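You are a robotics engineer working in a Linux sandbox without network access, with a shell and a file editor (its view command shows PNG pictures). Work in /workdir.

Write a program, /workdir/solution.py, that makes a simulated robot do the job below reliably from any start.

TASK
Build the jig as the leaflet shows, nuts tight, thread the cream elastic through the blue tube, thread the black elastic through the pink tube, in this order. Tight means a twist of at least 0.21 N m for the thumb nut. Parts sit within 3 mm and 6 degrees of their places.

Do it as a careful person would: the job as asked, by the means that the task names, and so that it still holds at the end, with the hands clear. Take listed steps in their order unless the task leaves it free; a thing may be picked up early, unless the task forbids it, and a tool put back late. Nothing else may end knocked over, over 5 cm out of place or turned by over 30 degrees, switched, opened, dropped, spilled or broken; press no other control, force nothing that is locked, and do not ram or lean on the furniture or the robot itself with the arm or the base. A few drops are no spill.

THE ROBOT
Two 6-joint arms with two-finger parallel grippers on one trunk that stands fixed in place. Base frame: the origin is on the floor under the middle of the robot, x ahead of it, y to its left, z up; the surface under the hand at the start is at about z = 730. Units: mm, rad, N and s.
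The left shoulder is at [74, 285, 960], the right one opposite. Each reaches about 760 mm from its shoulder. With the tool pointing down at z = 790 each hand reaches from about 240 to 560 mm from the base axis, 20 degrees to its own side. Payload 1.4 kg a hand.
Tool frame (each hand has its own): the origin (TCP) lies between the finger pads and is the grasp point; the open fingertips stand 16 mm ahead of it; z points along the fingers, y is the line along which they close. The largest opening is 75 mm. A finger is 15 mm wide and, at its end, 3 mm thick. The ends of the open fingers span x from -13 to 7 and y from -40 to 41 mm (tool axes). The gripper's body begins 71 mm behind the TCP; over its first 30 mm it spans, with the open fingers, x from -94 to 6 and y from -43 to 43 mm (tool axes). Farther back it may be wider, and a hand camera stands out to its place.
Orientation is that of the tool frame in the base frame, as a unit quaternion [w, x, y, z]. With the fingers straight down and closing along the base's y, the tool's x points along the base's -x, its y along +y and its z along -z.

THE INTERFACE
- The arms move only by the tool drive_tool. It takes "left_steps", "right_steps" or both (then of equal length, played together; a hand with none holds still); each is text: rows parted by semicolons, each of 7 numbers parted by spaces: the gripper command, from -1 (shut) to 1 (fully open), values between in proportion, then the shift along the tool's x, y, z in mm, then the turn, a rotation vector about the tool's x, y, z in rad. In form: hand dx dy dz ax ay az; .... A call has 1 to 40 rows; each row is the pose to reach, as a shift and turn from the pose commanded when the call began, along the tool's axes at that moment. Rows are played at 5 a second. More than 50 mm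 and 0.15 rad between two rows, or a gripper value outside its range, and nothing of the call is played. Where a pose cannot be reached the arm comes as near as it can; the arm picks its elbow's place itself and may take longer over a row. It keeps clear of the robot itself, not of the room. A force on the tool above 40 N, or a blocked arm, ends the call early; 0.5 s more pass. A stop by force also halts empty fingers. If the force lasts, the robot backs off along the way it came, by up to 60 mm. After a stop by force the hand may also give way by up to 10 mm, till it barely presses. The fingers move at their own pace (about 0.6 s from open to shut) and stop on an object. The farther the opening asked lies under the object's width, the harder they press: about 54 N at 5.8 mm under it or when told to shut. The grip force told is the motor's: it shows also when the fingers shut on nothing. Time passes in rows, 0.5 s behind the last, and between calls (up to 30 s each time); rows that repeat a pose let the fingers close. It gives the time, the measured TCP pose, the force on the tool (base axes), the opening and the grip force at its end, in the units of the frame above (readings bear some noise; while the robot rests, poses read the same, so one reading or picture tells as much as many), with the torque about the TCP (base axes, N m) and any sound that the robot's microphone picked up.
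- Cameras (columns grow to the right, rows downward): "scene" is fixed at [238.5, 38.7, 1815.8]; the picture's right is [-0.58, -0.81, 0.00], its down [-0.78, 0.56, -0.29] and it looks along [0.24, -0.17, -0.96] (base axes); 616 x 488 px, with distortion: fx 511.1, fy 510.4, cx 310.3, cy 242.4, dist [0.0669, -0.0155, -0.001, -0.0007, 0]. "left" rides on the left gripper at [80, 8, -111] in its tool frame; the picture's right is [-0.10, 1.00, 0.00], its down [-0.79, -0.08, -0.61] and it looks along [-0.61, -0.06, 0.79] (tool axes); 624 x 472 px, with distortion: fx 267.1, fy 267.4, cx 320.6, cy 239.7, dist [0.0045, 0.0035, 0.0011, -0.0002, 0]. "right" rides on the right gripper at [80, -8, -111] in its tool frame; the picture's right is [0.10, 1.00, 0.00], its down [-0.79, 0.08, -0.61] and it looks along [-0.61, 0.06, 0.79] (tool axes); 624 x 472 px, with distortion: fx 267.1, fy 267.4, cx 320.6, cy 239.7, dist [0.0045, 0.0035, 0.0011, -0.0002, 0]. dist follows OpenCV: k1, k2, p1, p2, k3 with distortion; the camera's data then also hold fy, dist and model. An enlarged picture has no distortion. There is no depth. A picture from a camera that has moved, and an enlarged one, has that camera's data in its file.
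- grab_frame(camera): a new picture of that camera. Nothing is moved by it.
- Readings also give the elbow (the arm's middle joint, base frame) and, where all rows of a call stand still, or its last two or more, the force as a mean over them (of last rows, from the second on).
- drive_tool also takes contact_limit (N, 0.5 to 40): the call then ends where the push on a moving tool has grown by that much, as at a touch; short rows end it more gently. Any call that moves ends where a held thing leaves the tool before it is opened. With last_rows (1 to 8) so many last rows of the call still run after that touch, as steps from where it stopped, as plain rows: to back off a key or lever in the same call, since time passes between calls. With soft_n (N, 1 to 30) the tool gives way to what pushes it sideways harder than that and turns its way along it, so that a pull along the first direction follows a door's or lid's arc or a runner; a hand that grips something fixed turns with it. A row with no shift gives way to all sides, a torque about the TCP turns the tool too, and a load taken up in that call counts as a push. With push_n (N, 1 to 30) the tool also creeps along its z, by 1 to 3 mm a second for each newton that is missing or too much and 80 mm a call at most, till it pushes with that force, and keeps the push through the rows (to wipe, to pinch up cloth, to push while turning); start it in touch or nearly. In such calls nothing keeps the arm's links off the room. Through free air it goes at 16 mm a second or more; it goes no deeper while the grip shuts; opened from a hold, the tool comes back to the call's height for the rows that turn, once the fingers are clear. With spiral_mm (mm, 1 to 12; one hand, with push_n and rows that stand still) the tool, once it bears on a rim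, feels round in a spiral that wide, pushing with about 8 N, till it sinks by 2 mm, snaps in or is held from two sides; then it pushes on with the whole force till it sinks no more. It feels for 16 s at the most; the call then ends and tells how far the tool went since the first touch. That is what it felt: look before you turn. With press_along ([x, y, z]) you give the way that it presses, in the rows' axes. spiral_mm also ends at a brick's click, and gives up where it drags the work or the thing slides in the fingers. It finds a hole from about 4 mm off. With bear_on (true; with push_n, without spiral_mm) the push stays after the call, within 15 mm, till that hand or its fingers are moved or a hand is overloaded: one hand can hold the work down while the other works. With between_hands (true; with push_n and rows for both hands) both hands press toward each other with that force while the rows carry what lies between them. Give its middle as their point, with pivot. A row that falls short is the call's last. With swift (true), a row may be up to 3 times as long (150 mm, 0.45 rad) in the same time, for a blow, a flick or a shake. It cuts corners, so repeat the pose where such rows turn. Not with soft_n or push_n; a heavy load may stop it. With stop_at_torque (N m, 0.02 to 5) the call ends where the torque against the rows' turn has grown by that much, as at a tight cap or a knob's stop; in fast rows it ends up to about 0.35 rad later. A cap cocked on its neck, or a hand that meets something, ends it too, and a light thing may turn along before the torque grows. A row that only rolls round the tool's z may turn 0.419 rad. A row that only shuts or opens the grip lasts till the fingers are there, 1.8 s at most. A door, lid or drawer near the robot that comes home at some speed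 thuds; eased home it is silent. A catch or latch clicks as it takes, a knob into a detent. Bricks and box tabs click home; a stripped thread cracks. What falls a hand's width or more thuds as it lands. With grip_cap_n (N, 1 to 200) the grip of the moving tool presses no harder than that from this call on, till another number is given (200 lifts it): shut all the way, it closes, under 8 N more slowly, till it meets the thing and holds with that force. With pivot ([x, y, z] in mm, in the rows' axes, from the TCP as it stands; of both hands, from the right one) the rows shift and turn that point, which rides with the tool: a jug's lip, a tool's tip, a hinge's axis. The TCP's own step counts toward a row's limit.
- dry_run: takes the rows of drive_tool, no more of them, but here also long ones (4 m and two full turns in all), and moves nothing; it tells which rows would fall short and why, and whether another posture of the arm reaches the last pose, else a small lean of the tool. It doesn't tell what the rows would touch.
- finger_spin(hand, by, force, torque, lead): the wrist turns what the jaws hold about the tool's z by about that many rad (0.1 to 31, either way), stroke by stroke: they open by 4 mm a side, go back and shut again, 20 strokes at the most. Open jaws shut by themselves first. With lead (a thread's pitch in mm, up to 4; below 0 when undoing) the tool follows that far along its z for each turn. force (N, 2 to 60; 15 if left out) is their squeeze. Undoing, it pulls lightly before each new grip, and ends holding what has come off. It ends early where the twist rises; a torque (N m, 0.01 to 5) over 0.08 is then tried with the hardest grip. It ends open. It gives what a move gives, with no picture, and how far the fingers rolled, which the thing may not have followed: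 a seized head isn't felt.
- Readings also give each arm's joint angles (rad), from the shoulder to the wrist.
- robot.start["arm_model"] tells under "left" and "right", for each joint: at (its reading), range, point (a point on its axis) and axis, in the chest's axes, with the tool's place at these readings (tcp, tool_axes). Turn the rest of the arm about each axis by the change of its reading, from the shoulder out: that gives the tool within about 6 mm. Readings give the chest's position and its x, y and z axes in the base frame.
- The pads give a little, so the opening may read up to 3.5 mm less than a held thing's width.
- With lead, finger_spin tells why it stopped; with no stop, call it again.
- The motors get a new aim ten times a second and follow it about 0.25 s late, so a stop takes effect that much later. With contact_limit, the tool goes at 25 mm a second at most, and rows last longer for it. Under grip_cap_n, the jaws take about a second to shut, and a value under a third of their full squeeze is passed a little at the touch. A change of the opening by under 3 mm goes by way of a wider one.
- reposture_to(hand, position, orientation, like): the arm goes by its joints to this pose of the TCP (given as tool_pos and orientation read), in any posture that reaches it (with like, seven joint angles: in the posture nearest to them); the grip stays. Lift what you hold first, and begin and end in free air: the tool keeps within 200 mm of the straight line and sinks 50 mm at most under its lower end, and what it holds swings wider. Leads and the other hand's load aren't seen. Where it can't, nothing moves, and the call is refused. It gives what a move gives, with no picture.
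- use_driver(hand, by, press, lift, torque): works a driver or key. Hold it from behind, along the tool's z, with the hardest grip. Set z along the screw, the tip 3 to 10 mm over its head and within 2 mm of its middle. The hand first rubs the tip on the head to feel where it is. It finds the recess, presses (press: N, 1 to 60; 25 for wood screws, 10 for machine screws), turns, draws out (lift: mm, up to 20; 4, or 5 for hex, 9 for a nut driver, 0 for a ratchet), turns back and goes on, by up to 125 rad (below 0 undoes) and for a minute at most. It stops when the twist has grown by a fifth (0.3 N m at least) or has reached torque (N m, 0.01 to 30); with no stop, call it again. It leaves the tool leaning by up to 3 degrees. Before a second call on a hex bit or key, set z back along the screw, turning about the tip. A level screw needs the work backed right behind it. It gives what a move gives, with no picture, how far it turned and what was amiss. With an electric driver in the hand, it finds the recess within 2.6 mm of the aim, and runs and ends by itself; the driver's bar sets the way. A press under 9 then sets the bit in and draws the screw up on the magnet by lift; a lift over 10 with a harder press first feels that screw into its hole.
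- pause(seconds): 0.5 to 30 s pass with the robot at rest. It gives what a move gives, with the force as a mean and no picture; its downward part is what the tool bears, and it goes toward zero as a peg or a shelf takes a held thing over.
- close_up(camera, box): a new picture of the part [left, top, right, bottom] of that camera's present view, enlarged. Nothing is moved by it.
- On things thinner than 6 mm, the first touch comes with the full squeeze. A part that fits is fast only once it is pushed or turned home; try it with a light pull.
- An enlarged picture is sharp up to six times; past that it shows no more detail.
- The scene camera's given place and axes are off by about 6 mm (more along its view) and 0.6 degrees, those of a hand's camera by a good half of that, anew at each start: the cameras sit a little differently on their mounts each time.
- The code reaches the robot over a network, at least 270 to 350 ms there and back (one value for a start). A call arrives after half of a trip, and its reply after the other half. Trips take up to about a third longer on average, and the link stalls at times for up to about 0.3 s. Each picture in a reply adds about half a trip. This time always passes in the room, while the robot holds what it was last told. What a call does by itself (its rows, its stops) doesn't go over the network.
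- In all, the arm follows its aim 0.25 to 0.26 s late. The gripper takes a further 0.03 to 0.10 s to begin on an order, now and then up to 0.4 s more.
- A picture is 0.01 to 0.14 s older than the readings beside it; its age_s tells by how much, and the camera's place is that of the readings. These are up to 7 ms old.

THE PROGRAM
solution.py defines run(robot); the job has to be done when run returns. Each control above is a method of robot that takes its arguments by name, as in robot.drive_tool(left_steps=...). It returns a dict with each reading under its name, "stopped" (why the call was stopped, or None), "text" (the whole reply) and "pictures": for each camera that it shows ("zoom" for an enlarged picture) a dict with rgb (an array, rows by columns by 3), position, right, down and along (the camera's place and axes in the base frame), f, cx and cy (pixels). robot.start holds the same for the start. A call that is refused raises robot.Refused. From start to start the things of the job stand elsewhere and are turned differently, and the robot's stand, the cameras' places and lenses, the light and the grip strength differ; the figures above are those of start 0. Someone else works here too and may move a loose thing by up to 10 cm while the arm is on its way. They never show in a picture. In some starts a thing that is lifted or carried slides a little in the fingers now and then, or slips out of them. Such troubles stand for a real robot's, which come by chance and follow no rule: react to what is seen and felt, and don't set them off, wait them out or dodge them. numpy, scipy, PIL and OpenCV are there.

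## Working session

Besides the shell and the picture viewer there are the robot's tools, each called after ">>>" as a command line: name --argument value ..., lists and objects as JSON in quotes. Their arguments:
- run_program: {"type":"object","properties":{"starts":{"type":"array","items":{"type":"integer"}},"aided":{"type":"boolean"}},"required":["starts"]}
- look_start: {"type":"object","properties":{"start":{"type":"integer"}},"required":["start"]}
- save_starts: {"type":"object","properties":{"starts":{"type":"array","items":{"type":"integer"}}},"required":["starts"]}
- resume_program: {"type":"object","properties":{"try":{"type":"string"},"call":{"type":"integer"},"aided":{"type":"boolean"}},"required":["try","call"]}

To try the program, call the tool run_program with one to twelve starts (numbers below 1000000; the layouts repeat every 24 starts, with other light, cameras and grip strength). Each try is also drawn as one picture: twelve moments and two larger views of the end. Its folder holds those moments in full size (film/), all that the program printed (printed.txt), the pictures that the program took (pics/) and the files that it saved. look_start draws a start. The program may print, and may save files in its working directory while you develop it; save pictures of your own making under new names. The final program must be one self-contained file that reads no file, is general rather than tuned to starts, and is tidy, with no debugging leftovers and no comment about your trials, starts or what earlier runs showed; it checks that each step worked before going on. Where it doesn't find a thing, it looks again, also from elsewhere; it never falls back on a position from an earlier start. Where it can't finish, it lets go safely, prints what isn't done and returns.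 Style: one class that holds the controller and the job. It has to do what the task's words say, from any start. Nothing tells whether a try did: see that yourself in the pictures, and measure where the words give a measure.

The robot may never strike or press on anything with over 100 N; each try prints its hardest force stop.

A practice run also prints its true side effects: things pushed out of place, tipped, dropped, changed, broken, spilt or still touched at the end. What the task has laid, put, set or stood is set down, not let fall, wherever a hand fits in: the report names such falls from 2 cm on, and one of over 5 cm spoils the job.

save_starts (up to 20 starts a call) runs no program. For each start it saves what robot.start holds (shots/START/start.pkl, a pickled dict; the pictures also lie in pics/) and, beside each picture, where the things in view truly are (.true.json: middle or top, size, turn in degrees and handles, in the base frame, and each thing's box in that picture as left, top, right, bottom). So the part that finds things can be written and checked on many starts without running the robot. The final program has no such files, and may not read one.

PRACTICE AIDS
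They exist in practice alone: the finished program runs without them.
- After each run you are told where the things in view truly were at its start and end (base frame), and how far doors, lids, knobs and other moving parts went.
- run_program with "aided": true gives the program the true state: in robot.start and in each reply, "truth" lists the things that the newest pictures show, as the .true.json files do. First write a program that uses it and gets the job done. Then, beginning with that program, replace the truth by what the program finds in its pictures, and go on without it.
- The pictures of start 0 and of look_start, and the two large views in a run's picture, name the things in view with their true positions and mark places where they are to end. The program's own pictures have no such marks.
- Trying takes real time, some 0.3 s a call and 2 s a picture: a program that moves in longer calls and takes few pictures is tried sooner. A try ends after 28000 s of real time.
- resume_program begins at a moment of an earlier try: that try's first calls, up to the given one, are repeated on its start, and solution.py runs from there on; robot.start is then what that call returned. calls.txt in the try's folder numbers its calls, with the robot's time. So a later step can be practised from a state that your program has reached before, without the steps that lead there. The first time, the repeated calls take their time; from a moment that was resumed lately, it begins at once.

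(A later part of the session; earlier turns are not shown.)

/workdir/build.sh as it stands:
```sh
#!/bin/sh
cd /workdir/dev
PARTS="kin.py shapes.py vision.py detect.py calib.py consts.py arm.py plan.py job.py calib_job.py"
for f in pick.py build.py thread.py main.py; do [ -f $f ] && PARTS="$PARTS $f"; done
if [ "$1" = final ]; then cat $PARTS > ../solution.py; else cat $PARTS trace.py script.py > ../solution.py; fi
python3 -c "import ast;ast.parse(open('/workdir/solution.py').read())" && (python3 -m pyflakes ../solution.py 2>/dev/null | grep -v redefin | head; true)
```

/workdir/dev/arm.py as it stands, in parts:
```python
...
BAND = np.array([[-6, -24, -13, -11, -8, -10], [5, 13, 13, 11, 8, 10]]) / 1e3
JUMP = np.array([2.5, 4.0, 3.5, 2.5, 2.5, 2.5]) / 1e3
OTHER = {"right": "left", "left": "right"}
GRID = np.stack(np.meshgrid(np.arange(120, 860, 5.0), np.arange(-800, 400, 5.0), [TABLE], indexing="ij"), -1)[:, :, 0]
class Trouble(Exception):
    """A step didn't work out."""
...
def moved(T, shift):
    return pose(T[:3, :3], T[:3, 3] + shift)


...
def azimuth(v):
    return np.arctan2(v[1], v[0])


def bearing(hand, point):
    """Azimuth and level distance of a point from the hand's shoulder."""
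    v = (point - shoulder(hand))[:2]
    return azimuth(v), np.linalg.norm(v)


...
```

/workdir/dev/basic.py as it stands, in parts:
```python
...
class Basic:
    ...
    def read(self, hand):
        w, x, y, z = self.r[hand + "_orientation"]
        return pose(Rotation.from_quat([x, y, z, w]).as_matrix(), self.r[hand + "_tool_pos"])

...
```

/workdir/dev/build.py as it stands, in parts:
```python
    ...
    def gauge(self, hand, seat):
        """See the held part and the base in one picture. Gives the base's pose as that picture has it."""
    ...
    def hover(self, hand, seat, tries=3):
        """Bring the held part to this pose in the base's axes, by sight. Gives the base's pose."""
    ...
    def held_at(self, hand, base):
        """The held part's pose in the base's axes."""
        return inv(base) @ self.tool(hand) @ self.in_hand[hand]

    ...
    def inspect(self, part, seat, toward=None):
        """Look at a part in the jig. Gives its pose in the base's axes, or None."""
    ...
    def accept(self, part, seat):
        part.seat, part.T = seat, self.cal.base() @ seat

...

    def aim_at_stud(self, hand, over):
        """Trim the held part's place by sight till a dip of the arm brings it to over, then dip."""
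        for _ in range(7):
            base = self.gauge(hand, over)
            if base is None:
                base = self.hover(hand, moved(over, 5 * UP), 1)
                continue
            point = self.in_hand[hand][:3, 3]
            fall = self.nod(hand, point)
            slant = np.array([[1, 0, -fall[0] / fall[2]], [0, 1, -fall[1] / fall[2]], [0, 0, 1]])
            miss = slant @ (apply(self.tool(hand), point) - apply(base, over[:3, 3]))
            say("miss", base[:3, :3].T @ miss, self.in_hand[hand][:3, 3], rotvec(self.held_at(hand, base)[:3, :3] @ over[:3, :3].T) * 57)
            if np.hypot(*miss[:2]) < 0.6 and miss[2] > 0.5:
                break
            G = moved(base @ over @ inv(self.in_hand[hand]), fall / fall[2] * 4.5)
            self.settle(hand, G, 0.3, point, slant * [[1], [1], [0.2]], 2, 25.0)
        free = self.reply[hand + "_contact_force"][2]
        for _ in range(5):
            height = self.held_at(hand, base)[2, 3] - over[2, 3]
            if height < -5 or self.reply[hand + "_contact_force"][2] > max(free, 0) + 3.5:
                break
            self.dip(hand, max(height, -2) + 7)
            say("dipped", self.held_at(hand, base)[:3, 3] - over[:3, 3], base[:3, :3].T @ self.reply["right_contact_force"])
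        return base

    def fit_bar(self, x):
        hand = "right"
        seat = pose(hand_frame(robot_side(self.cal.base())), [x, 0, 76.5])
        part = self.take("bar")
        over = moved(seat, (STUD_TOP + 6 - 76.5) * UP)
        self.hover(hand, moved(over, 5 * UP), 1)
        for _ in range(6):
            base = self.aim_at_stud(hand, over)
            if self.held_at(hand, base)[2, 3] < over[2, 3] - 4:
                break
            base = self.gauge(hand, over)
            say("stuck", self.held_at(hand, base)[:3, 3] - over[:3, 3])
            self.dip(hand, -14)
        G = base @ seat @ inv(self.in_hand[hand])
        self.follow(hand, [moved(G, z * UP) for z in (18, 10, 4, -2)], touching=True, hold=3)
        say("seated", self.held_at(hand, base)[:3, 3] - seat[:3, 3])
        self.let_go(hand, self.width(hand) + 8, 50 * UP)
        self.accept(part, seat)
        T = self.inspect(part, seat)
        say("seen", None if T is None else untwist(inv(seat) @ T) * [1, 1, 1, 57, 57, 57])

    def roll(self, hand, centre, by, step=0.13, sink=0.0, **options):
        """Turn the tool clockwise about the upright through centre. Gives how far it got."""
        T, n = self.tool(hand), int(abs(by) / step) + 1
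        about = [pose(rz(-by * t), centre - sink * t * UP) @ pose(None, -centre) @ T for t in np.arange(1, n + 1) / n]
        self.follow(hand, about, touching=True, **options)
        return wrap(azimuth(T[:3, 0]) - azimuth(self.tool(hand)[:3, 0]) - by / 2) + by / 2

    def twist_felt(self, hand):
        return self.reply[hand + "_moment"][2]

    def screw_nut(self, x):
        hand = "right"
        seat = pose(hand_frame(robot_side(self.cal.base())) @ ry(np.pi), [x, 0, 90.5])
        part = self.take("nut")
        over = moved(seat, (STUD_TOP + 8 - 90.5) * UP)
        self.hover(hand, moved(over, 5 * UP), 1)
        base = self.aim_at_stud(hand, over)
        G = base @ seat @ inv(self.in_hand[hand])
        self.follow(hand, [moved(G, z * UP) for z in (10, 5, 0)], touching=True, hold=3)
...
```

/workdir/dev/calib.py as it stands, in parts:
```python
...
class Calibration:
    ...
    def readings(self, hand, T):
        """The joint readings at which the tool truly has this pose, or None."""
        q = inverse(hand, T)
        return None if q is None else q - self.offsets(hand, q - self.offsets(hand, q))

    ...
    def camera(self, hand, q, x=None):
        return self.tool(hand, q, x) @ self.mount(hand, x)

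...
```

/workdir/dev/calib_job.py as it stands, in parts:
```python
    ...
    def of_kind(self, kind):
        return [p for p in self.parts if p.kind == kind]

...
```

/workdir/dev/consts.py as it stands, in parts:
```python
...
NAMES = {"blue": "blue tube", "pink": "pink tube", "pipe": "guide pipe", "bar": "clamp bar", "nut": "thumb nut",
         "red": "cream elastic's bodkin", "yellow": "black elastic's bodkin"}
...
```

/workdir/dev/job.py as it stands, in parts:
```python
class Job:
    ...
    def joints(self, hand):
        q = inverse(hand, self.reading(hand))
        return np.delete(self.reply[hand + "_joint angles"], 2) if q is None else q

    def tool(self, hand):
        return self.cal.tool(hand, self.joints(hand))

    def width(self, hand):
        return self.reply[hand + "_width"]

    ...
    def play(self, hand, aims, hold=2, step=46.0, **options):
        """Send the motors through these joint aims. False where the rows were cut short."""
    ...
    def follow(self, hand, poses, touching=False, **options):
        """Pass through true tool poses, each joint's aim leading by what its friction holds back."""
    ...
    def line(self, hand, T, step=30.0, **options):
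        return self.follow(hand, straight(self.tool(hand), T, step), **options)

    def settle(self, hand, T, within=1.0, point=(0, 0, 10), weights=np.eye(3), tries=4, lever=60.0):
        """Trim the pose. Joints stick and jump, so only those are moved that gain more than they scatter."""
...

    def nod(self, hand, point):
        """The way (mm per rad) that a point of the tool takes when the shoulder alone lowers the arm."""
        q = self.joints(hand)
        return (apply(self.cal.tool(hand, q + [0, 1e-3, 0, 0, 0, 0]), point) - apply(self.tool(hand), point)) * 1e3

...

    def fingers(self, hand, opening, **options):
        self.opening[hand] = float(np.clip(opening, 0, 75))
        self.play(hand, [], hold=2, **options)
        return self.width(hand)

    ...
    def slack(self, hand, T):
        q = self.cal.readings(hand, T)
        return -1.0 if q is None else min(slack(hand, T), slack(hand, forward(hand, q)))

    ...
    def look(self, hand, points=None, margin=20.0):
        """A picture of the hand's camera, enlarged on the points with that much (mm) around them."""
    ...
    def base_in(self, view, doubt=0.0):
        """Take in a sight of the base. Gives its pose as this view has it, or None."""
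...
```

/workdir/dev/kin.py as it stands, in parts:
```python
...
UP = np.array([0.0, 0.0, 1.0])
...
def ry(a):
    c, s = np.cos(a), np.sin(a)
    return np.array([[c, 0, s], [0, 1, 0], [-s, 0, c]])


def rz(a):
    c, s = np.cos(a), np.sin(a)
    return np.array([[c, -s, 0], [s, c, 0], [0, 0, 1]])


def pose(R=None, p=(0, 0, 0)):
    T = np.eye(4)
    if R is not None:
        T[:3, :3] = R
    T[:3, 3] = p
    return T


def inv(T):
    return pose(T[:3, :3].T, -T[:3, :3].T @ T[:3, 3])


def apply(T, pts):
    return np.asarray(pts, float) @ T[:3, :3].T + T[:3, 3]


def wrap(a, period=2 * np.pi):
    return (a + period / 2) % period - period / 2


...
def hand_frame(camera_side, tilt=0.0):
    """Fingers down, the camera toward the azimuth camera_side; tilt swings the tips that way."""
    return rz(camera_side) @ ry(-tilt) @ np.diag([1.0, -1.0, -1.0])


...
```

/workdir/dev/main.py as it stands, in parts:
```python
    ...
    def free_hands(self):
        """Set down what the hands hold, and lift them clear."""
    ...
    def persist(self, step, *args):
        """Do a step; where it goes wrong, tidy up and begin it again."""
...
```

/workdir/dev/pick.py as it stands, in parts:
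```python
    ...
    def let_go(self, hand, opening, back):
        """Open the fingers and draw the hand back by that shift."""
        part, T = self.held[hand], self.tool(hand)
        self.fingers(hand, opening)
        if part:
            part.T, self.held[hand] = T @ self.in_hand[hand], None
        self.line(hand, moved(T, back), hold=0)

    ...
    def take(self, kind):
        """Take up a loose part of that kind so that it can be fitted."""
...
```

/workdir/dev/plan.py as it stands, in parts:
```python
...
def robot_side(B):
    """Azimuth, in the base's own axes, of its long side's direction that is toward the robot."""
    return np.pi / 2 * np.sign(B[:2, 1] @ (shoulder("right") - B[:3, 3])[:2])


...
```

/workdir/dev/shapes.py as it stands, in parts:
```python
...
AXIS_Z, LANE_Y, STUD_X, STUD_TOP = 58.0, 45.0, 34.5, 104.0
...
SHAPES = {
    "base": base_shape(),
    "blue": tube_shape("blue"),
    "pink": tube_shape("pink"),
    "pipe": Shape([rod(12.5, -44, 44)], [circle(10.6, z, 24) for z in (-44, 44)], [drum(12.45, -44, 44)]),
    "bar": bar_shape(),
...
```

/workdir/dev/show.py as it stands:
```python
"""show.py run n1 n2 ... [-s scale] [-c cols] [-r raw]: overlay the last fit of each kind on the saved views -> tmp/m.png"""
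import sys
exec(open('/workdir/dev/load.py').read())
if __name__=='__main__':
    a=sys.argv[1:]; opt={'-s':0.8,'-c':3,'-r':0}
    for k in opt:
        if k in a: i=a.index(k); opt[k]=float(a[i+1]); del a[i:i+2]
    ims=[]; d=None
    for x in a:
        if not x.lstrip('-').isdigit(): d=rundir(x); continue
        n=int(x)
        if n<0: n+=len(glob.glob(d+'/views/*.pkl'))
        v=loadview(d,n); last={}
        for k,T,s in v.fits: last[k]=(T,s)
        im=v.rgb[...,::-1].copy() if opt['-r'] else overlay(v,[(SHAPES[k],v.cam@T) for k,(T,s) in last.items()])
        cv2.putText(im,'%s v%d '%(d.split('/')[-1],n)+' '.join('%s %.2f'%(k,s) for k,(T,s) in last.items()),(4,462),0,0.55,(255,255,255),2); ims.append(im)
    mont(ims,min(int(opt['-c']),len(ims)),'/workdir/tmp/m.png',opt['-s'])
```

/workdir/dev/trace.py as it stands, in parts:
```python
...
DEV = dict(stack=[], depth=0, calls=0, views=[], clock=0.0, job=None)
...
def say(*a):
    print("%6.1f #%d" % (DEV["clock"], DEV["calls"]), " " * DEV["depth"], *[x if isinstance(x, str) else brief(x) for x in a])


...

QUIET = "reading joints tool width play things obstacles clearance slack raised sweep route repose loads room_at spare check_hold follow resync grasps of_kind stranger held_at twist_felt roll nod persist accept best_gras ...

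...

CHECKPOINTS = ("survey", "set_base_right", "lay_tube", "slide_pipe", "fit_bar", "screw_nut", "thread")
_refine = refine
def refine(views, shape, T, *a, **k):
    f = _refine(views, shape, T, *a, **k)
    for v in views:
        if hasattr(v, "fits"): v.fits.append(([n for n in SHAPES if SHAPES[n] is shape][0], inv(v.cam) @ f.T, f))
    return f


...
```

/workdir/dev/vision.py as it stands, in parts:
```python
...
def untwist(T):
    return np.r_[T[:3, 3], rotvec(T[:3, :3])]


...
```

>>> resume_program --try "016_start9" --call 243

```text
start 9: the program ran to its end; ended at 726 s after 81 calls; force stops 0; side effects: jig nut1 is still touched; picture: runs/021_start9/film.png
truly, at the start (base frame, mm): jig base middle [541.0, -177.0, 782.0], turned 92.0 degrees; bunched blue tube middle [586.0, -386.0, 754.0], turned 31.0 degrees; guide pipe middle [621.0, -288.0, 774.0], turned 103.0 degrees; clamp bar middle [389.0, -423.0, 736.0], turned -167.0 degrees; bunched pink tube middle [365.0, -208.0, 754.0], turned -152.0 degrees; guide pipe middle [436.0, -277.0, 774.0], turned -64.0 degrees; clamp bar middle [619.0, -501.0, 736.0], turned 108.0 degrees; thumb nut middle [534.0, -304.0, 738.0], turned -19.0 degrees; thumb nut middle [390.0, -144.0, 738.0], turned 98.0 degrees; cream elastic middle [432.0, 257.0, 732.0]; blue tube top [586.0, -386.0, 754.0], turned 31.0 degrees; black elastic middle [533.0, 224.0, 732.0]; pink tube top [365.0, -208.0, 754.0], turned -152.0 degrees; bodkin middle [434.0, 119.0, 743.0], turned -80.0 degrees; bodkin middle [565.0, 88.0, 732.0], turned -68.0 degrees
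truly, at the end (base frame, mm): jig base middle [433.0, -138.0, 782.0], turned 95.0 degrees; bunched blue tube middle [478.0, -133.0, 788.0], turned -175.0 degrees; guide pipe middle [388.0, -141.0, 788.0], turned 5.0 degrees; clamp bar middle [430.0, -104.0, 806.0], turned -86.0 degrees; bunched pink tube middle [388.0, -141.0, 788.0], turned 5.0 degrees; guide pipe middle [478.0, -133.0, 788.0], turned 5.0 degrees; clamp bar middle [437.0, -173.0, 806.0], turned 95.0 degrees; thumb nut middle [534.0, -304.0, 738.0], turned -19.0 degrees; thumb nut middle [434.0, -107.0, 849.0], turned 31.0 degrees; cream elastic middle [432.0, 257.0, 732.0]; blue tube top [478.0, -133.0, 788.0], turned -175.0 degrees; black elastic middle [533.0, 224.0, 732.0]; pink tube top [388.0, -141.0, 788.0], turned 5.0 degrees; bodkin middle [434.0, 119.0, 743.0], turned -80.0 degrees; bodkin middle [565.0, 88.0, 732.0], turned -68.0 degrees; leaflet middle [787.0, -108.0, 863.0], turned -100.0 degrees
```

```bash
cd /workdir && grep -E "START|TOUCH|SPIRAL|REST|TEXT|TROUBLE|!!|Trace|Error" runs/021_start9/log.txt | cut -c1-420
```

```text
 531.3 #13  START (2.50,0) [ 1.9 -1.1  3.7] [-0.7 -0.1  0.8]
 533.9 #15  TOUCH [ 2.7 -2.2 -0.9] [1.5 0.5 3.3]
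 552.5 #16    TEXT drive_tool the right tool went since the first touch: [0.0, 0.5, -0.1]
 552.5 #17  SPIRAL [ 2.6 -1.9 -1. ] [ 2.9 -0.5 11.1] [-0.1  0.4 -0.1]
 554.8 #18  REST [ 0. -0. -0.] [ 2.2 -0.1 11.2]
 567.0 #27  START (0,2.50) [-1.2  4.5  6.1] [ 0.8  0.2 -1.8]
 569.7 #29  TOUCH [ 0.1 -0.1 -4.2] [-2.6 -0.9 -0.3]
 589.1 #30    TEXT drive_tool the right tool went since the first touch: [0.3, 0.0, -0.6]
 589.1 #31  SPIRAL [  1.    0.4 -14.8] [1.5 0.7 8.4] [ 0.4 -0.6  0.3]
 591.5 #32  REST [0. 0. 0.] [ 0.5 -0.7  7.4]
 601.0 #39  START (-2.50,0) [-4.3 -7.2  5.3] [ 2.8  1.7 -1.9]
 603.5 #41  TOUCH [-3.6 -4.4  0.5] [-0.8 -1.9  4. ]
 621.9 #42    TEXT drive_tool the right tool went since the first touch: [0.3, 0.2, -0.2]
 621.9 #43  SPIRAL [-4.8 -5.6 -1.2] [2.5 1.  8.2] [-0.8 -0.6 -0.2]
 624.4 #44  REST [ 0. -0. -0.] [2.7 2.1 8.9]
 634.1 #51  START (0,-2.50) [ 0.3 -2.   0.6] [ 3.6  1.4 -1.2]
 636.5 #53  TOUCH [ 0.1 -1.9 -0.2] [3.1 0.8 7.6]
 654.5 #54    TEXT drive_tool the right tool went since the first touch: [0.1, 0.4, -0.1]
 654.5 #55  SPIRAL [ 0.5 -2.5 -1.4] [ 2.3  1.3 10.8] [0.2 0.6 0.6]
 656.8 #56  REST [-0. -0. -0.] [ 2.7 -0.1 11. ]
 666.3 #63  START (1.50,1.50) [2.8 1.6 8.6] [-3.  -1.8  0. ]
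 669.1 #65  TOUCH [ 3.9 -2.6  0.3] [-1.7 -0.1  3.6]
 687.7 #66    TEXT drive_tool the right tool went since the first touch: [0.3, 0.2, 0.0]
 687.7 #67  SPIRAL [ 4.1 -2.6 -1.4] [-0.6  0.3  7.6] [-0.6 -1.   0.5]
 690.0 #68  REST [ 0.1  0.  -0. ] [-1.3  0.4  6.8]
 699.7 #75  START (0,0) [-1.9 -2.5 -0.9] [ 0.4 -0.2 -1.6]
 702.2 #77  TOUCH [-1.5 -1.7  0.2] [2.3 1.4 1.4]
 720.6 #78    TEXT drive_tool the right tool went since the first touch: [0.3, 0.2, -0.1]
 720.6 #79  SPIRAL [-2.1 -2.9 -1.1] [2.5 0.8 9.3] [-0.2 -0.3 -0.2]
 723.2 #80  REST [ 0. -0. -0.] [1.3 1.3 9.3]
```

```bash
cd /workdir && sed -n '/591.5 #32/,/603.5 #41/p' runs/021_start9/log.txt | cut -c1-260; sed -n '/656.8 #56/,/669.1 #65  TOUCH/p' runs/021_start9/log.txt | cut -c1-260
```

```text
 591.5 #32  REST [0. 0. 0.] [ 0.5 -0.7  7.4]
 593.8 #33  line right [432.1 -104.1 867.5|z -0.01 0.01 -1.00] off [  0.4  -0.1 -21.7] 0.2deg F [-1.3 -0.1 -2.4] w 28.60 -> True
 593.8 #33  hover right [32.0 0.0 116.0|z 0.00 0.00 1.00] 2
 595.5 #34   travel right [431.6 -107.5 863.3|z -0.00 0.00 -1.00] off [  1.4   2.5 -12.7] 0.3deg F [ 3.   1.7 -1. ] w 28.60 -> None cpu 0.1
 595.5 #34   gauge right [32.0 0.0 116.0|z 0.00 0.00 1.00]
 595.5 #35    look right v10 zoom 2.1 cpu 0.0
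 595.5 #35    see_held v10
 595.5 #35    base_in v10 0.05 -> [-1.3 -1.5  1.2  0.1 -0.1 -0.2] fit(0.83 n53 c0.13 [436.5 -139.8 731.3|z 0.00 -0.00 1.00]) cpu 0.1
 595.5 #35   gauge -> [436.5 -139.8 731.2|z 0.00 -0.00 1.00]
 598.0 #36   line right [433.5 -108.9 858.6|z -0.00 0.00 -1.00] off [-0.3  3.  -7.5] 0.5deg F [ 1.4  2.2 -1.7] w 28.60 -> True
 601.0 #38   settle right [433.5 -108.9 858.6|z -0.00 0.00 -1.00] off [4.6 0.8 0.6] 1.8deg F [ 2.8  1.7 -1.9] w 28.60 -> 5.05
 601.0 #38  hover -> [436.5 -139.8 731.2|z 0.00 -0.00 1.00]
 601.0 #38  gauge right [34.5 0.0 112.0|z 0.00 0.00 1.00]
 601.0 #39   look right v11 zoom 2.0 cpu 0.0
 601.0 #39   see_held v11
 601.0 #39   base_in v11 0.05 -> [ 0.6  0.2  0.7 -0.   0.2  0. ] fit(0.75 n55 c0.14 [434.7 -138.0 730.7|z -0.00 0.00 1.00]) cpu 0.1
 601.0 #39  gauge -> [434.6 -138.0 730.7|z -0.00 0.00 1.00]
 601.0 #39  START (-2.50,0) [-4.3 -7.2  5.3] [ 2.8  1.7 -1.9]
 603.5 #40  gauge right [34.5 0.0 112.0|z 0.00 0.00 1.00]
 603.5 #41   look right v12 zoom 2.1 cpu 0.0
 656.8 #56  REST [-0. -0. -0.] [ 2.7 -0.1 11. ]
 659.1 #57  line right [433.2 -102.9 882.1|z -0.00 -0.01 -1.00] off [  3.    2.1 -17.1] 0.6deg F [-1.3 -1.4 -1.9] w 28.60 -> True
 659.1 #57  hover right [36.0 1.5 116.0|z 0.00 0.00 1.00] 2
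 660.9 #58   travel right [429.8 -103.8 863.3|z -0.00 0.00 -1.00] off [  1.8   0.7 -18.6] 0.4deg F [ 2.   0.5 -1. ] w 28.60 -> None cpu 0.1
 660.9 #58   gauge right [36.0 1.5 116.0|z 0.00 0.00 1.00]
 660.9 #59    look right v18 zoom 2.0 cpu 0.0
 660.9 #59    see_held v18
 660.9 #59    base_in v18 0.05 -> [ 1.  -0.1  1.7 -0.  -0.1 -0.1] fit(0.88 n41 c0.10 [434.9 -137.7 731.7|z -0.00 -0.00 1.00]) cpu 0.1
 660.9 #59   gauge -> [434.9 -137.8 731.7|z -0.00 -0.00 1.00]
 663.3 #60   line right [429.8 -103.0 859.0|z -0.00 0.01 -1.00] off [  0.9   1.1 -14. ] 0.2deg F [ 1.2 -0.7 -2.5] w 28.60 -> True
 666.3 #62   settle right [429.8 -103.0 859.0|z -0.00 0.01 -1.00] off [-0.8  0.9  2.3] 0.7deg F [-3.  -1.8  0. ] w 28.60 -> 1.37
 666.3 #62  hover -> [434.9 -137.8 731.7|z -0.00 -0.00 1.00]
 666.3 #62  gauge right [34.5 0.0 112.0|z 0.00 0.00 1.00]
 666.3 #63   look right v19 zoom 2.1 cpu 0.0
 666.3 #63   see_held v19
 666.3 #63   base_in v19 0.05 -> [ 0.5  0.5 -0.6  0.1  0.   0. ] fit(0.80 n49 c0.12 [434.4 -138.3 729.4|z 0.00 0.00 1.00]) cpu 0.1
 666.3 #63  gauge -> [434.4 -138.3 729.4|z 0.00 0.00 1.00]
 666.3 #63  START (1.50,1.50) [2.8 1.6 8.6] [-3.  -1.8  0. ]
 669.1 #64  gauge right [34.5 0.0 112.0|z 0.00 0.00 1.00]
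 669.1 #65   look right v20 zoom 2.1 cpu 0.0
 669.1 #65   see_held v20
 669.1 #65   base_in v20 0.05 -> [-0.1 -0.6 -1.1  0.  -0.  -0.1] fit(0.76 n46 c0.11 [435.5 -138.9 728.9|z 0.00 -0.00 1.00]) cpu 0.1
 669.1 #65  gauge -> [435.5 -138.9 728.9|z 0.00 -0.00 1.00]
 669.1 #65  TOUCH [ 3.9 -2.6  0.3] [-1.7 -0.1  3.6]
```

```bash
cd /workdir && python3 dev/show.py s9 19 20 -s 1 -c 2 && cp tmp/m.png tmp/a.png && python3 dev/show.py s9 19 20 -s 1 -c 2 -r 1 && python3 -c "
import cv2,numpy as np
cv2.imwrite('/workdir/tmp/m.png',np.vstack([cv2.imread('/workdir/tmp/a.png'),cv2.imread('/workdir/tmp/m.png')]))"
```

```text
(no output)
```

View /workdir/tmp/m.png

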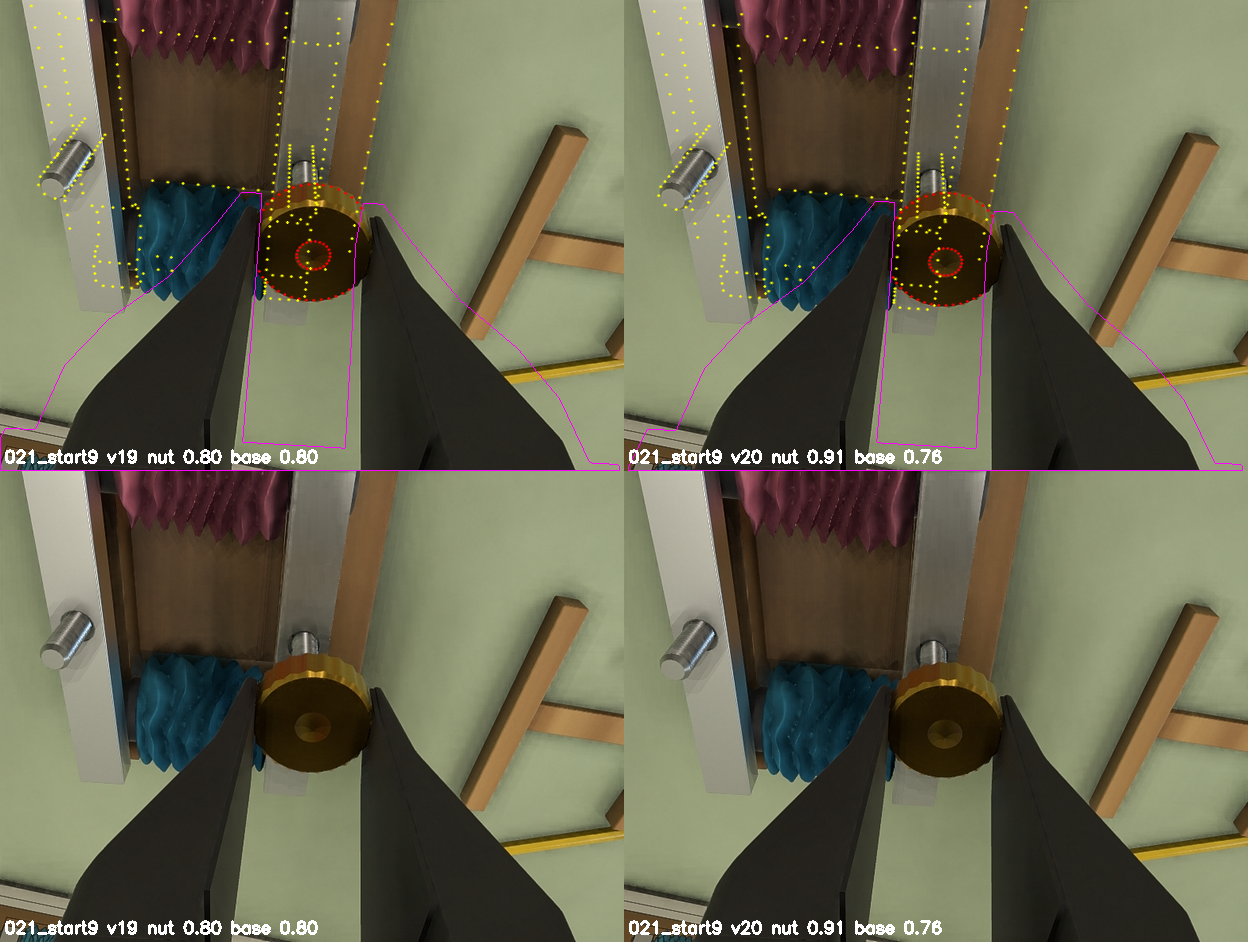

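```bash
cd /workdir
python3 - <<'EOF'
import re
p='/workdir/dev/job.py'; s=open(p).read()
a=s.index("    def nod(self"); b=s.index("    def fingers(self")
s=s[:a]+'''    def land(self, hand, aim):
        """Come down on this aim with every joint from a set side, as then friction stops them alike each time."""
        self.play(hand, [aim + BACK_OFF, aim + BACK_OFF, aim])
        self.lag[hand] = np.where(BACK_OFF > 0, *BAND)

    def swing(self, hand, joint, point):
        """The way (mm per rad) that a point of the tool takes when this joint alone turns."""
        turned = self.cal.tool(hand, self.joints(hand) + 1e-3 * np.eye(6)[joint])
        return (apply(turned, point) - apply(self.tool(hand), point)) * 1e3

    def nudge(self, hand, joint, change, rows=2):
        """Turn one joint alone: with the others at rest, the tool's way is known."""
        start, lag = self.aim[hand], 0.4 * self.lag[hand]
        lag[joint] = BAND[int(change > 0), joint]
        change, self.lag[hand] = change * np.eye(6)[joint] + lag - self.lag[hand], lag
        return self.play(hand, [start + change * (i + 1) / rows for i in range(rows)], hold=3)

'''+s[b:]
open(p,'w').write(s)
p='/workdir/dev/arm.py'; s=open(p).read()
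s=s.replace('''OTHER = {''','''BACK_OFF = np.array([25, -55, -40, 50, 45, 50]) / 1e3
SHOULDER, ROLL = 1, 5
OTHER = {''')
open(p,'w').write(s)

p='/workdir/dev/build.py'; s=open(p).read()
a=s.index("    def aim_at_stud(self"); b=s.index("    def fit_bar(self")
s=s[:a]+'''    def off_line(self, hand, base, over, way):
        """Where the held part would pass over's level, moved along way: x and y of the tool; and its height."""
        off = (self.tool(hand) @ self.in_hand[hand] - base @ over)[:3, 3]
        return np.r_[(off - way * off[2] / way[2]) @ self.tool(hand)[:3, :2], off[2]]

    def aim_at_stud(self, hand, base, over, aside):
        """Land, by sight, where a nod of the arm brings the held part to over, and aside (mm) along the tool's x."""
        aim = None
        for attempt in range(9):
            fall = self.swing(hand, SHOULDER, self.in_hand[hand][:3, 3])
            G = base @ over @ inv(self.in_hand[hand])
            goal = self.cal.readings(hand, moved(G, 5 * fall / fall[2] + aside * G[:3, 0]))
            if aim is None:
                aim = goal + np.where(BACK_OFF > 0, *BAND)
            else:
                aim = aim + (0.9 if attempt == 1 else 0.6) * (goal - self.joints(hand))
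            self.land(hand, aim)
            base = self.gauge(hand, over)
            if base is None:
                base, aim = self.hover(hand, moved(over, 14 * UP), 0), None
                continue
            x, y, height = self.off_line(hand, base, over, fall)
            say("landed", x - aside, y, height)
            if abs(x - aside) < 0.45 + 0.06 * attempt and abs(y) < 2.5 and 1 < height < 11:
                if abs(y) > 0.3:
                    self.nudge(hand, ROLL, -y / (self.swing(hand, ROLL, self.in_hand[hand][:3, 3]) @ G[:3, 1]))
                return base
        raise Trouble("the " + NAMES[self.held[hand].kind] + " couldn't be aimed at its stud")

    def set_on_stud(self, hand, seat, half):
        """Get the stud into the held part's hole; half is half the part's height. Gives the base's pose."""
        over, aside = pose(seat[:3, :3], [*seat[:2, 3], STUD_TOP + half]), 0.0
        base = self.hover(hand, moved(over, 14 * UP), 0)

        def height():
            return self.held_at(hand, base)[2, 3] - over[2, 3]

        def nod(depth):
            self.nudge(hand, SHOULDER, -depth / self.swing(hand, SHOULDER, (0, 0, 10))[2])

        for dither in (0, 0, 0.7, -0.7, 0, 1.4, -1.4, 0):
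            base = self.aim_at_stud(hand, base, over, aside + dither)
            nod(height() + 8)
            say("nodded", height(), np.array(self.reply[hand + "_contact_force"]))
            if height() > -5:
                nod(3)
                say("nodded", height(), np.array(self.reply[hand + "_contact_force"]))
            for sweep in (0.035, -0.07, 0.035):
                if height() > -5:
                    self.nudge(hand, ROLL, sweep, 5)
                    say("swept", height(), np.array(self.reply[hand + "_contact_force"]))
            base = self.gauge(hand, over)
            if base is None:
                base = self.hover(hand, moved(over, 14 * UP), 0)
                continue
            sight = (self.tool(hand) @ self.in_hand[hand] - self.cal.camera(hand, self.joints(hand)))[:3, 3]
            say("result", self.off_line(hand, base, over, UP), self.off_line(hand, base, over, sight))
            if height() < -4 and np.hypot(*self.off_line(hand, base, over, UP)[:2]) < 3:
                return base
            aside = np.clip(aside + 0.7 * (dither - self.off_line(hand, base, over, sight)[0]), -2.5, 2.5)
            nod(-20)
        raise Trouble("the " + NAMES[self.held[hand].kind] + " didn't go on its stud")

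'''+s[b:]
open(p,'w').write(s)
p='/workdir/dev/trace.py'; s=open(p).read()
s=s.replace('roll nod persist','roll swing off_line nudge land persist').replace('("dip", ','(')
open(p,'w').write(s)
EOF
cat > dev/script.py <<'EOF'

RESUME = "016_start9/state_243.pkl"


def script(job, resumed):
    self, hand = job, "right"
    for x in (1, -1, 1, -1, 1, -1):
        seat = pose(hand_frame(robot_side(self.cal.base())) @ ry(np.pi), [x * STUD_X, 0, 90.5])
        try:
            if not self.held[hand]:
                part = self.take("nut")
            self.set_on_stud(hand, seat, 8)
            T = self.tool(hand)
            self.line(hand, moved(T, 30 * UP), step=8, hold=3)
        except Trouble as t:
            say("TROUBLE", str(t)); self.free_hands()
EOF
./build.sh
```

```text
(no output)
```

>>> resume_program --try "016_start9" --call 243

```text
start 9: the program ran to its end; ended at 663 s after 101 calls; force stops 0; side effects: jig nut1 is still touched; picture: runs/022_start9/film.png
truly, at the start (base frame, mm): jig base middle [541.0, -177.0, 782.0], turned 92.0 degrees; bunched blue tube middle [586.0, -386.0, 754.0], turned 31.0 degrees; guide pipe middle [621.0, -288.0, 774.0], turned 103.0 degrees; clamp bar middle [389.0, -423.0, 736.0], turned -167.0 degrees; bunched pink tube middle [365.0, -208.0, 754.0], turned -152.0 degrees; guide pipe middle [436.0, -277.0, 774.0], turned -64.0 degrees; clamp bar middle [619.0, -501.0, 736.0], turned 108.0 degrees; thumb nut middle [534.0, -304.0, 738.0], turned -19.0 degrees; thumb nut middle [390.0, -144.0, 738.0], turned 98.0 degrees; cream elastic middle [432.0, 257.0, 732.0]; blue tube top [586.0, -386.0, 754.0], turned 31.0 degrees; black elastic middle [533.0, 224.0, 732.0]; pink tube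 top [365.0, -208.0, 754.0], turned -152.0 degrees; bodkin middle [434.0, 119.0, 743.0], turned -80.0 degrees; bodkin middle [565.0, 88.0, 732.0], turned -68.0 degrees
truly, at the end (base frame, mm): jig base middle [433.0, -139.0, 782.0], turned 95.0 degrees; bunched blue tube middle [478.0, -133.0, 788.0], turned -175.0 degrees; guide pipe middle [388.0, -141.0, 788.0], turned 5.0 degrees; clamp bar middle [430.0, -104.0, 806.0], turned -86.0 degrees; bunched pink tube middle [388.0, -141.0, 788.0], turned 5.0 degrees; guide pipe middle [478.0, -133.0, 788.0], turned 5.0 degrees; clamp bar middle [437.0, -173.0, 806.0], turned 95.0 degrees; thumb nut middle [534.0, -304.0, 738.0], turned -19.0 degrees; thumb nut middle [434.0, -173.0, 863.0], turned 33.0 degrees; cream elastic middle [432.0, 257.0, 732.0]; black elastic middle [533.0, 224.0, 732.0]; pink tube top [388.0, -141.0, 788.0], turned 5.0 degrees; bodkin middle [434.0, 119.0, 743.0], turned -80.0 degrees; bodkin middle [565.0, 88.0, 732.0], turned -68.0 degrees; leaflet middle [787.0, -108.0, 863.0], turned -100.0 degrees
```

```bash
cd /workdir && grep -E "set_on_stud|landed|nodded|swept|result|TEXT|TROUBLE|!!|Trace|Error" runs/022_start9/log.txt | cut -c1-200
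```

```text
 519.1 #6  set_on_stud right [34.5 0.0 90.5|z 0.00 0.00 1.00] 8
 528.1 #11    landed 0.07 -3.90 6.41
 530.7 #13    landed -0.99 0.29 0.75
 533.5 #15    landed 0.79 -1.39 8.09
 536.2 #17    landed 1.58 0.27 5.19
 539.2 #19    landed -1.38 1.08 4.81
 542.0 #21    landed 1.55 -0.74 4.86
 544.8 #23    landed 0.49 -0.10 1.37
 547.4 #24   nodded -6.76 [-1.9  0.  -1. ]
 547.4 #25   result [ 1.1  0.6 -6.5] [ 5.1  0.1 -6.5]
 547.4 #25  set_on_stud -> [434.5 -138.9 731.0|z 0.00 -0.00 1.00]
 550.5 #26  set_on_stud right [-34.5 0.0 90.5|z 0.00 0.00 1.00] 8
 556.8 #31    landed -3.02 0.47 2.87
 559.5 #33    landed 0.29 0.94 7.48
 564.2 #35   nodded -8.58 [-0.9 -0.5  0.4]
 564.2 #36   result [ 1.1  0.1 -8.7] [ 6.2 -0.6 -8.7]
 564.2 #36  set_on_stud -> [434.2 -138.6 729.6|z 0.00 -0.00 1.00]
 567.3 #37  set_on_stud right [34.5 0.0 90.5|z 0.00 0.00 1.00] 8
 573.7 #42    landed -1.70 -1.57 6.29
 576.5 #44    landed 0.68 0.93 4.66
 579.2 #46    landed 1.88 -0.58 5.23
 581.9 #48    landed -0.32 -0.45 5.46
 586.6 #50   nodded -6.12 [-0.7  0.   1. ]
 586.6 #51   result [ 0.8 -0.  -5.8] [ 4.3 -0.5 -5.8]
 586.6 #51  set_on_stud -> [435.0 -138.7 730.7|z 0.00 -0.00 1.00]
 589.7 #52  set_on_stud right [-34.5 0.0 90.5|z 0.00 0.00 1.00] 8
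 596.1 #57    landed -0.69 0.61 10.64
 598.8 #59    landed 1.39 0.78 5.87
 601.5 #61    landed 1.40 -0.32 3.20
 604.2 #63    landed -2.60 -0.47 4.19
 607.0 #65    landed -0.69 0.04 3.15
 609.7 #67    landed 0.80 -0.25 9.40
 612.4 #69    landed -0.44 -0.15 4.14
 615.1 #70   nodded -5.42 [-0.2 -0.3  0.2]
 615.1 #71   result [ 0.7 -0.4 -5.5] [ 3.9 -0.9 -5.5]
 615.1 #71  set_on_stud -> [434.1 -138.8 730.0|z 0.00 0.00 1.00]
 618.4 #72  set_on_stud right [34.5 0.0 90.5|z 0.00 0.00 1.00] 8
 624.8 #77    landed 1.47 -3.97 10.29
 627.5 #79    landed -3.20 -2.15 1.36
 630.2 #81    landed 1.91 0.54 4.30
 633.0 #83    landed -1.22 -0.85 6.20
 635.6 #85    landed 0.39 -0.58 5.30
 640.3 #87   nodded -5.78 [-1.  -1.3 -0.5]
 640.3 #88   result [ 0.6  0.3 -7.1] [ 4.9 -0.3 -7.1]
 640.3 #88  set_on_stud -> [433.5 -138.0 731.0|z 0.00 0.00 1.00]
 643.6 #89  set_on_stud right [-34.5 0.0 90.5|z 0.00 0.00 1.00] 8
 650.1 #94    landed 0.06 1.25 11.62
 652.8 #96    landed 0.45 0.64 2.41
 657.4 #98   nodded -3.01 [ 0.4 -0.3  0.3]
 659.4 #99   nodded -7.73 [-0.5 -0.4  1.2]
 659.4 #100   result [ 0.5  0.2 -7.9] [ 5.1 -0.5 -7.9]
 659.4 #100  set_on_stud -> [433.2 -138.1 730.2|z 0.00 0.00 1.00]
```

```bash
cd /workdir && python3 - <<'EOF'
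p='/workdir/dev/build.py'; s=open(p).read()
s=s.replace("abs(x - aside) < 0.45 + 0.06 * attempt","abs(x - aside) < 0.6 + 0.08 * attempt")
a=s.index("    def fit_bar(self"); b=s.index("    def roll(self")
s=s[:a]+'''    def fit_bar(self, x):
        hand = "right"
        seat = pose(hand_frame(robot_side(self.cal.base())), [x, 0, 76.5])
        part = self.take("bar")
        G = self.set_on_stud(hand, seat, 6) @ seat @ inv(self.in_hand[hand])
        self.follow(hand, [moved(G, z * UP) for z in (18, 10, 4, -2)], touching=True, hold=3)
        self.let_go(hand, self.width(hand) + 8, 50 * UP)
        self.accept(part, seat)
        T = self.inspect(part, seat)
        say("seen", None if T is None else untwist(inv(seat) @ T) * [1, 1, 1, 57, 57, 57])

'''+s[b:]
a=s.index("    def screw_nut(self")
s=s[:a]+'''    def start_nut(self, x):
        hand = "right"
        seat = pose(hand_frame(robot_side(self.cal.base())) @ ry(np.pi), [x, 0, 90.5])
        part = self.take("nut")
        base = self.set_on_stud(hand, seat, 8)
        G = base @ seat @ inv(self.in_hand[hand])
        self.follow(hand, [moved(G, z * UP) for z in (10, 6, 3)], touching=True, hold=3)
        height = self.held_at(hand, base)[2, 3]
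        self.line(hand, self.tool(hand), touching=True)
        self.fingers(hand, 54)
        self.held[hand] = None
        self.accept(part, pose(seat[:3, :3], [x, 0, height]))

    def stroke(self, part, step):
        hand = "right"
        centre = part.T[:3, 3]
        G = pose(hand_frame(bearing(hand, centre)[0] + np.pi), centre + 14 * UP)
        reach = [a for a in np.arange(-16, 17) * 0.11 if self.slack(hand, G @ pose(rz(a))) > 0.08]
        now = wrap(azimuth(G[:3, 0]) - azimuth(self.tool(hand)[:3, 0]))
        self.follow(hand, [G @ pose(rz(a)) for a in np.linspace(now, reach[0], int(abs(now - reach[0]) / 0.13) + 2)[1:]], hold=3)
        G = G @ pose(rz(reach[0]))
        view = self.look(hand, apply(self.cal.base(), SHAPES["base"].corners), 0)
        base = self.base_in(view, 0.05)
        fit = refine([view], part.shape, base @ part.seat, [0.3, 0.3, 2, 0.005, 0.005, 1e-3], 3)
        T = inv(base) @ fit.T
        say("nut", T[:3, 3], fit.score, repr([(t["centre"][2], t["yaw"]) for t in DEV.get("truth") or [] if "nut" in t["name"] and t["centre"][2] > 800]))
        self.accept(part, pose(part.seat[:3, :3], [*part.seat[:2, 3], T[2, 3]]))
        G = pose(G[:3, :3], fit.T[:3, 3] + 14 * UP)
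        self.settle(hand, G, 1.8, tries=2)
        self.fingers(hand, 0)
        got = self.roll(hand, fit.T[:3, 3], reach[-1] - reach[0], step, sink=0.6, stop_at_torque=0.2)
        say("rolled", got, reach[-1] - reach[0], self.twist_felt(hand), np.array(self.reply["right_contact_force"]), self.tool(hand)[:3, 3] - G[:3, 3], self.width(hand))
        if got < reach[-1] - reach[0] - 0.2:
            for _ in range(8):
                got = self.roll(hand, fit.T[:3, 3], 0.03, hold=3)
                self.look(hand, apply(self.cal.base(), SHAPES["base"].corners), 0)
                say("more", "%.3f" % got, self.twist_felt(hand), np.array(self.reply["right_contact_force"]), repr([(t["centre"], t["yaw"]) for t in DEV.get("truth") or [] if "nut" in t["name"] and t["centre"][2] > 800 or "base" in t["name"] or "bar" in t["name"]]))
                if abs(self.twist_felt(hand)) > 0.45:
                    self.fingers(hand, 54)
                    return True
        self.fingers(hand, 54)
        return False
'''
open(p,'w').write(s)
p='/workdir/dev/trace.py'; s=open(p).read()
s=s.replace('"screw_nut", "thread")','"screw_nut", "thread", "start_nut", "stroke")')
open(p,'w').write(s)
EOF
cat > dev/script.py <<'EOF'

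RESUME = "016_start9/state_243.pkl"


def script(job, resumed):
    job.persist(job.start_nut, STUD_X)
    part = [p for p in job.of_kind("nut") if p.seat is not None][0]
    for _ in range(16):
        if job.stroke(part, 0.13 if part.seat[2, 3] > 92.3 else 0.05):
            break
    job.line("right", moved(job.tool("right"), 50 * UP))
EOF
./build.sh
```

```text
(no output)
```

>>> resume_program --try "016_start9" --call 243 --aided true

```text
start 9: the program ran to its end; ended at 970 s after 214 calls; force stops 0; side effects: none; picture: runs/023_start9/film.png
truly, at the start (base frame, mm): jig base middle [541.0, -177.0, 782.0], turned 92.0 degrees; bunched blue tube middle [586.0, -386.0, 754.0], turned 31.0 degrees; guide pipe middle [621.0, -288.0, 774.0], turned 103.0 degrees; clamp bar middle [389.0, -423.0, 736.0], turned -167.0 degrees; bunched pink tube middle [365.0, -208.0, 754.0], turned -152.0 degrees; guide pipe middle [436.0, -277.0, 774.0], turned -64.0 degrees; clamp bar middle [619.0, -501.0, 736.0], turned 108.0 degrees; thumb nut middle [534.0, -304.0, 738.0], turned -19.0 degrees; thumb nut middle [390.0, -144.0, 738.0], turned 98.0 degrees; cream elastic middle [432.0, 257.0, 732.0]; blue tube top [586.0, -386.0, 754.0], turned 31.0 degrees; black elastic middle [533.0, 224.0, 732.0]; pink tube top [365.0, -208.0, 754.0], turned -152.0 degrees; bodkin middle [434.0, 119.0, 743.0], turned -80.0 degrees; bodkin middle [565.0, 88.0, 732.0], turned -68.0 degrees
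truly, at the end (base frame, mm): jig base middle [433.0, -138.0, 782.0], turned 95.0 degrees; bunched blue tube middle [478.0, -133.0, 788.0], turned -175.0 degrees; guide pipe middle [388.0, -141.0, 787.0], turned 5.0 degrees; clamp bar middle [430.0, -104.0, 805.0], turned -86.0 degrees; bunched pink tube middle [388.0, -140.0, 787.0], turned 5.0 degrees; guide pipe middle [478.0, -133.0, 787.0], turned 5.0 degrees; clamp bar middle [437.0, -172.0, 806.0], turned 95.0 degrees; thumb nut middle [430.0, -104.0, 819.0], turned -118.0 degrees; cream elastic middle [432.0, 257.0, 732.0]; blue tube top [478.0, -133.0, 788.0], turned -175.0 degrees; black elastic middle [533.0, 224.0, 732.0]; pink tube top [388.0, -140.0, 787.0], turned 5.0 degrees; bodkin middle [434.0, 119.0, 743.0], turned -80.0 degrees; bodkin middle [565.0, 88.0, 732.0], turned -68.0 degrees; leaflet middle [787.0, -108.0, 863.0], turned -100.0 degrees
```

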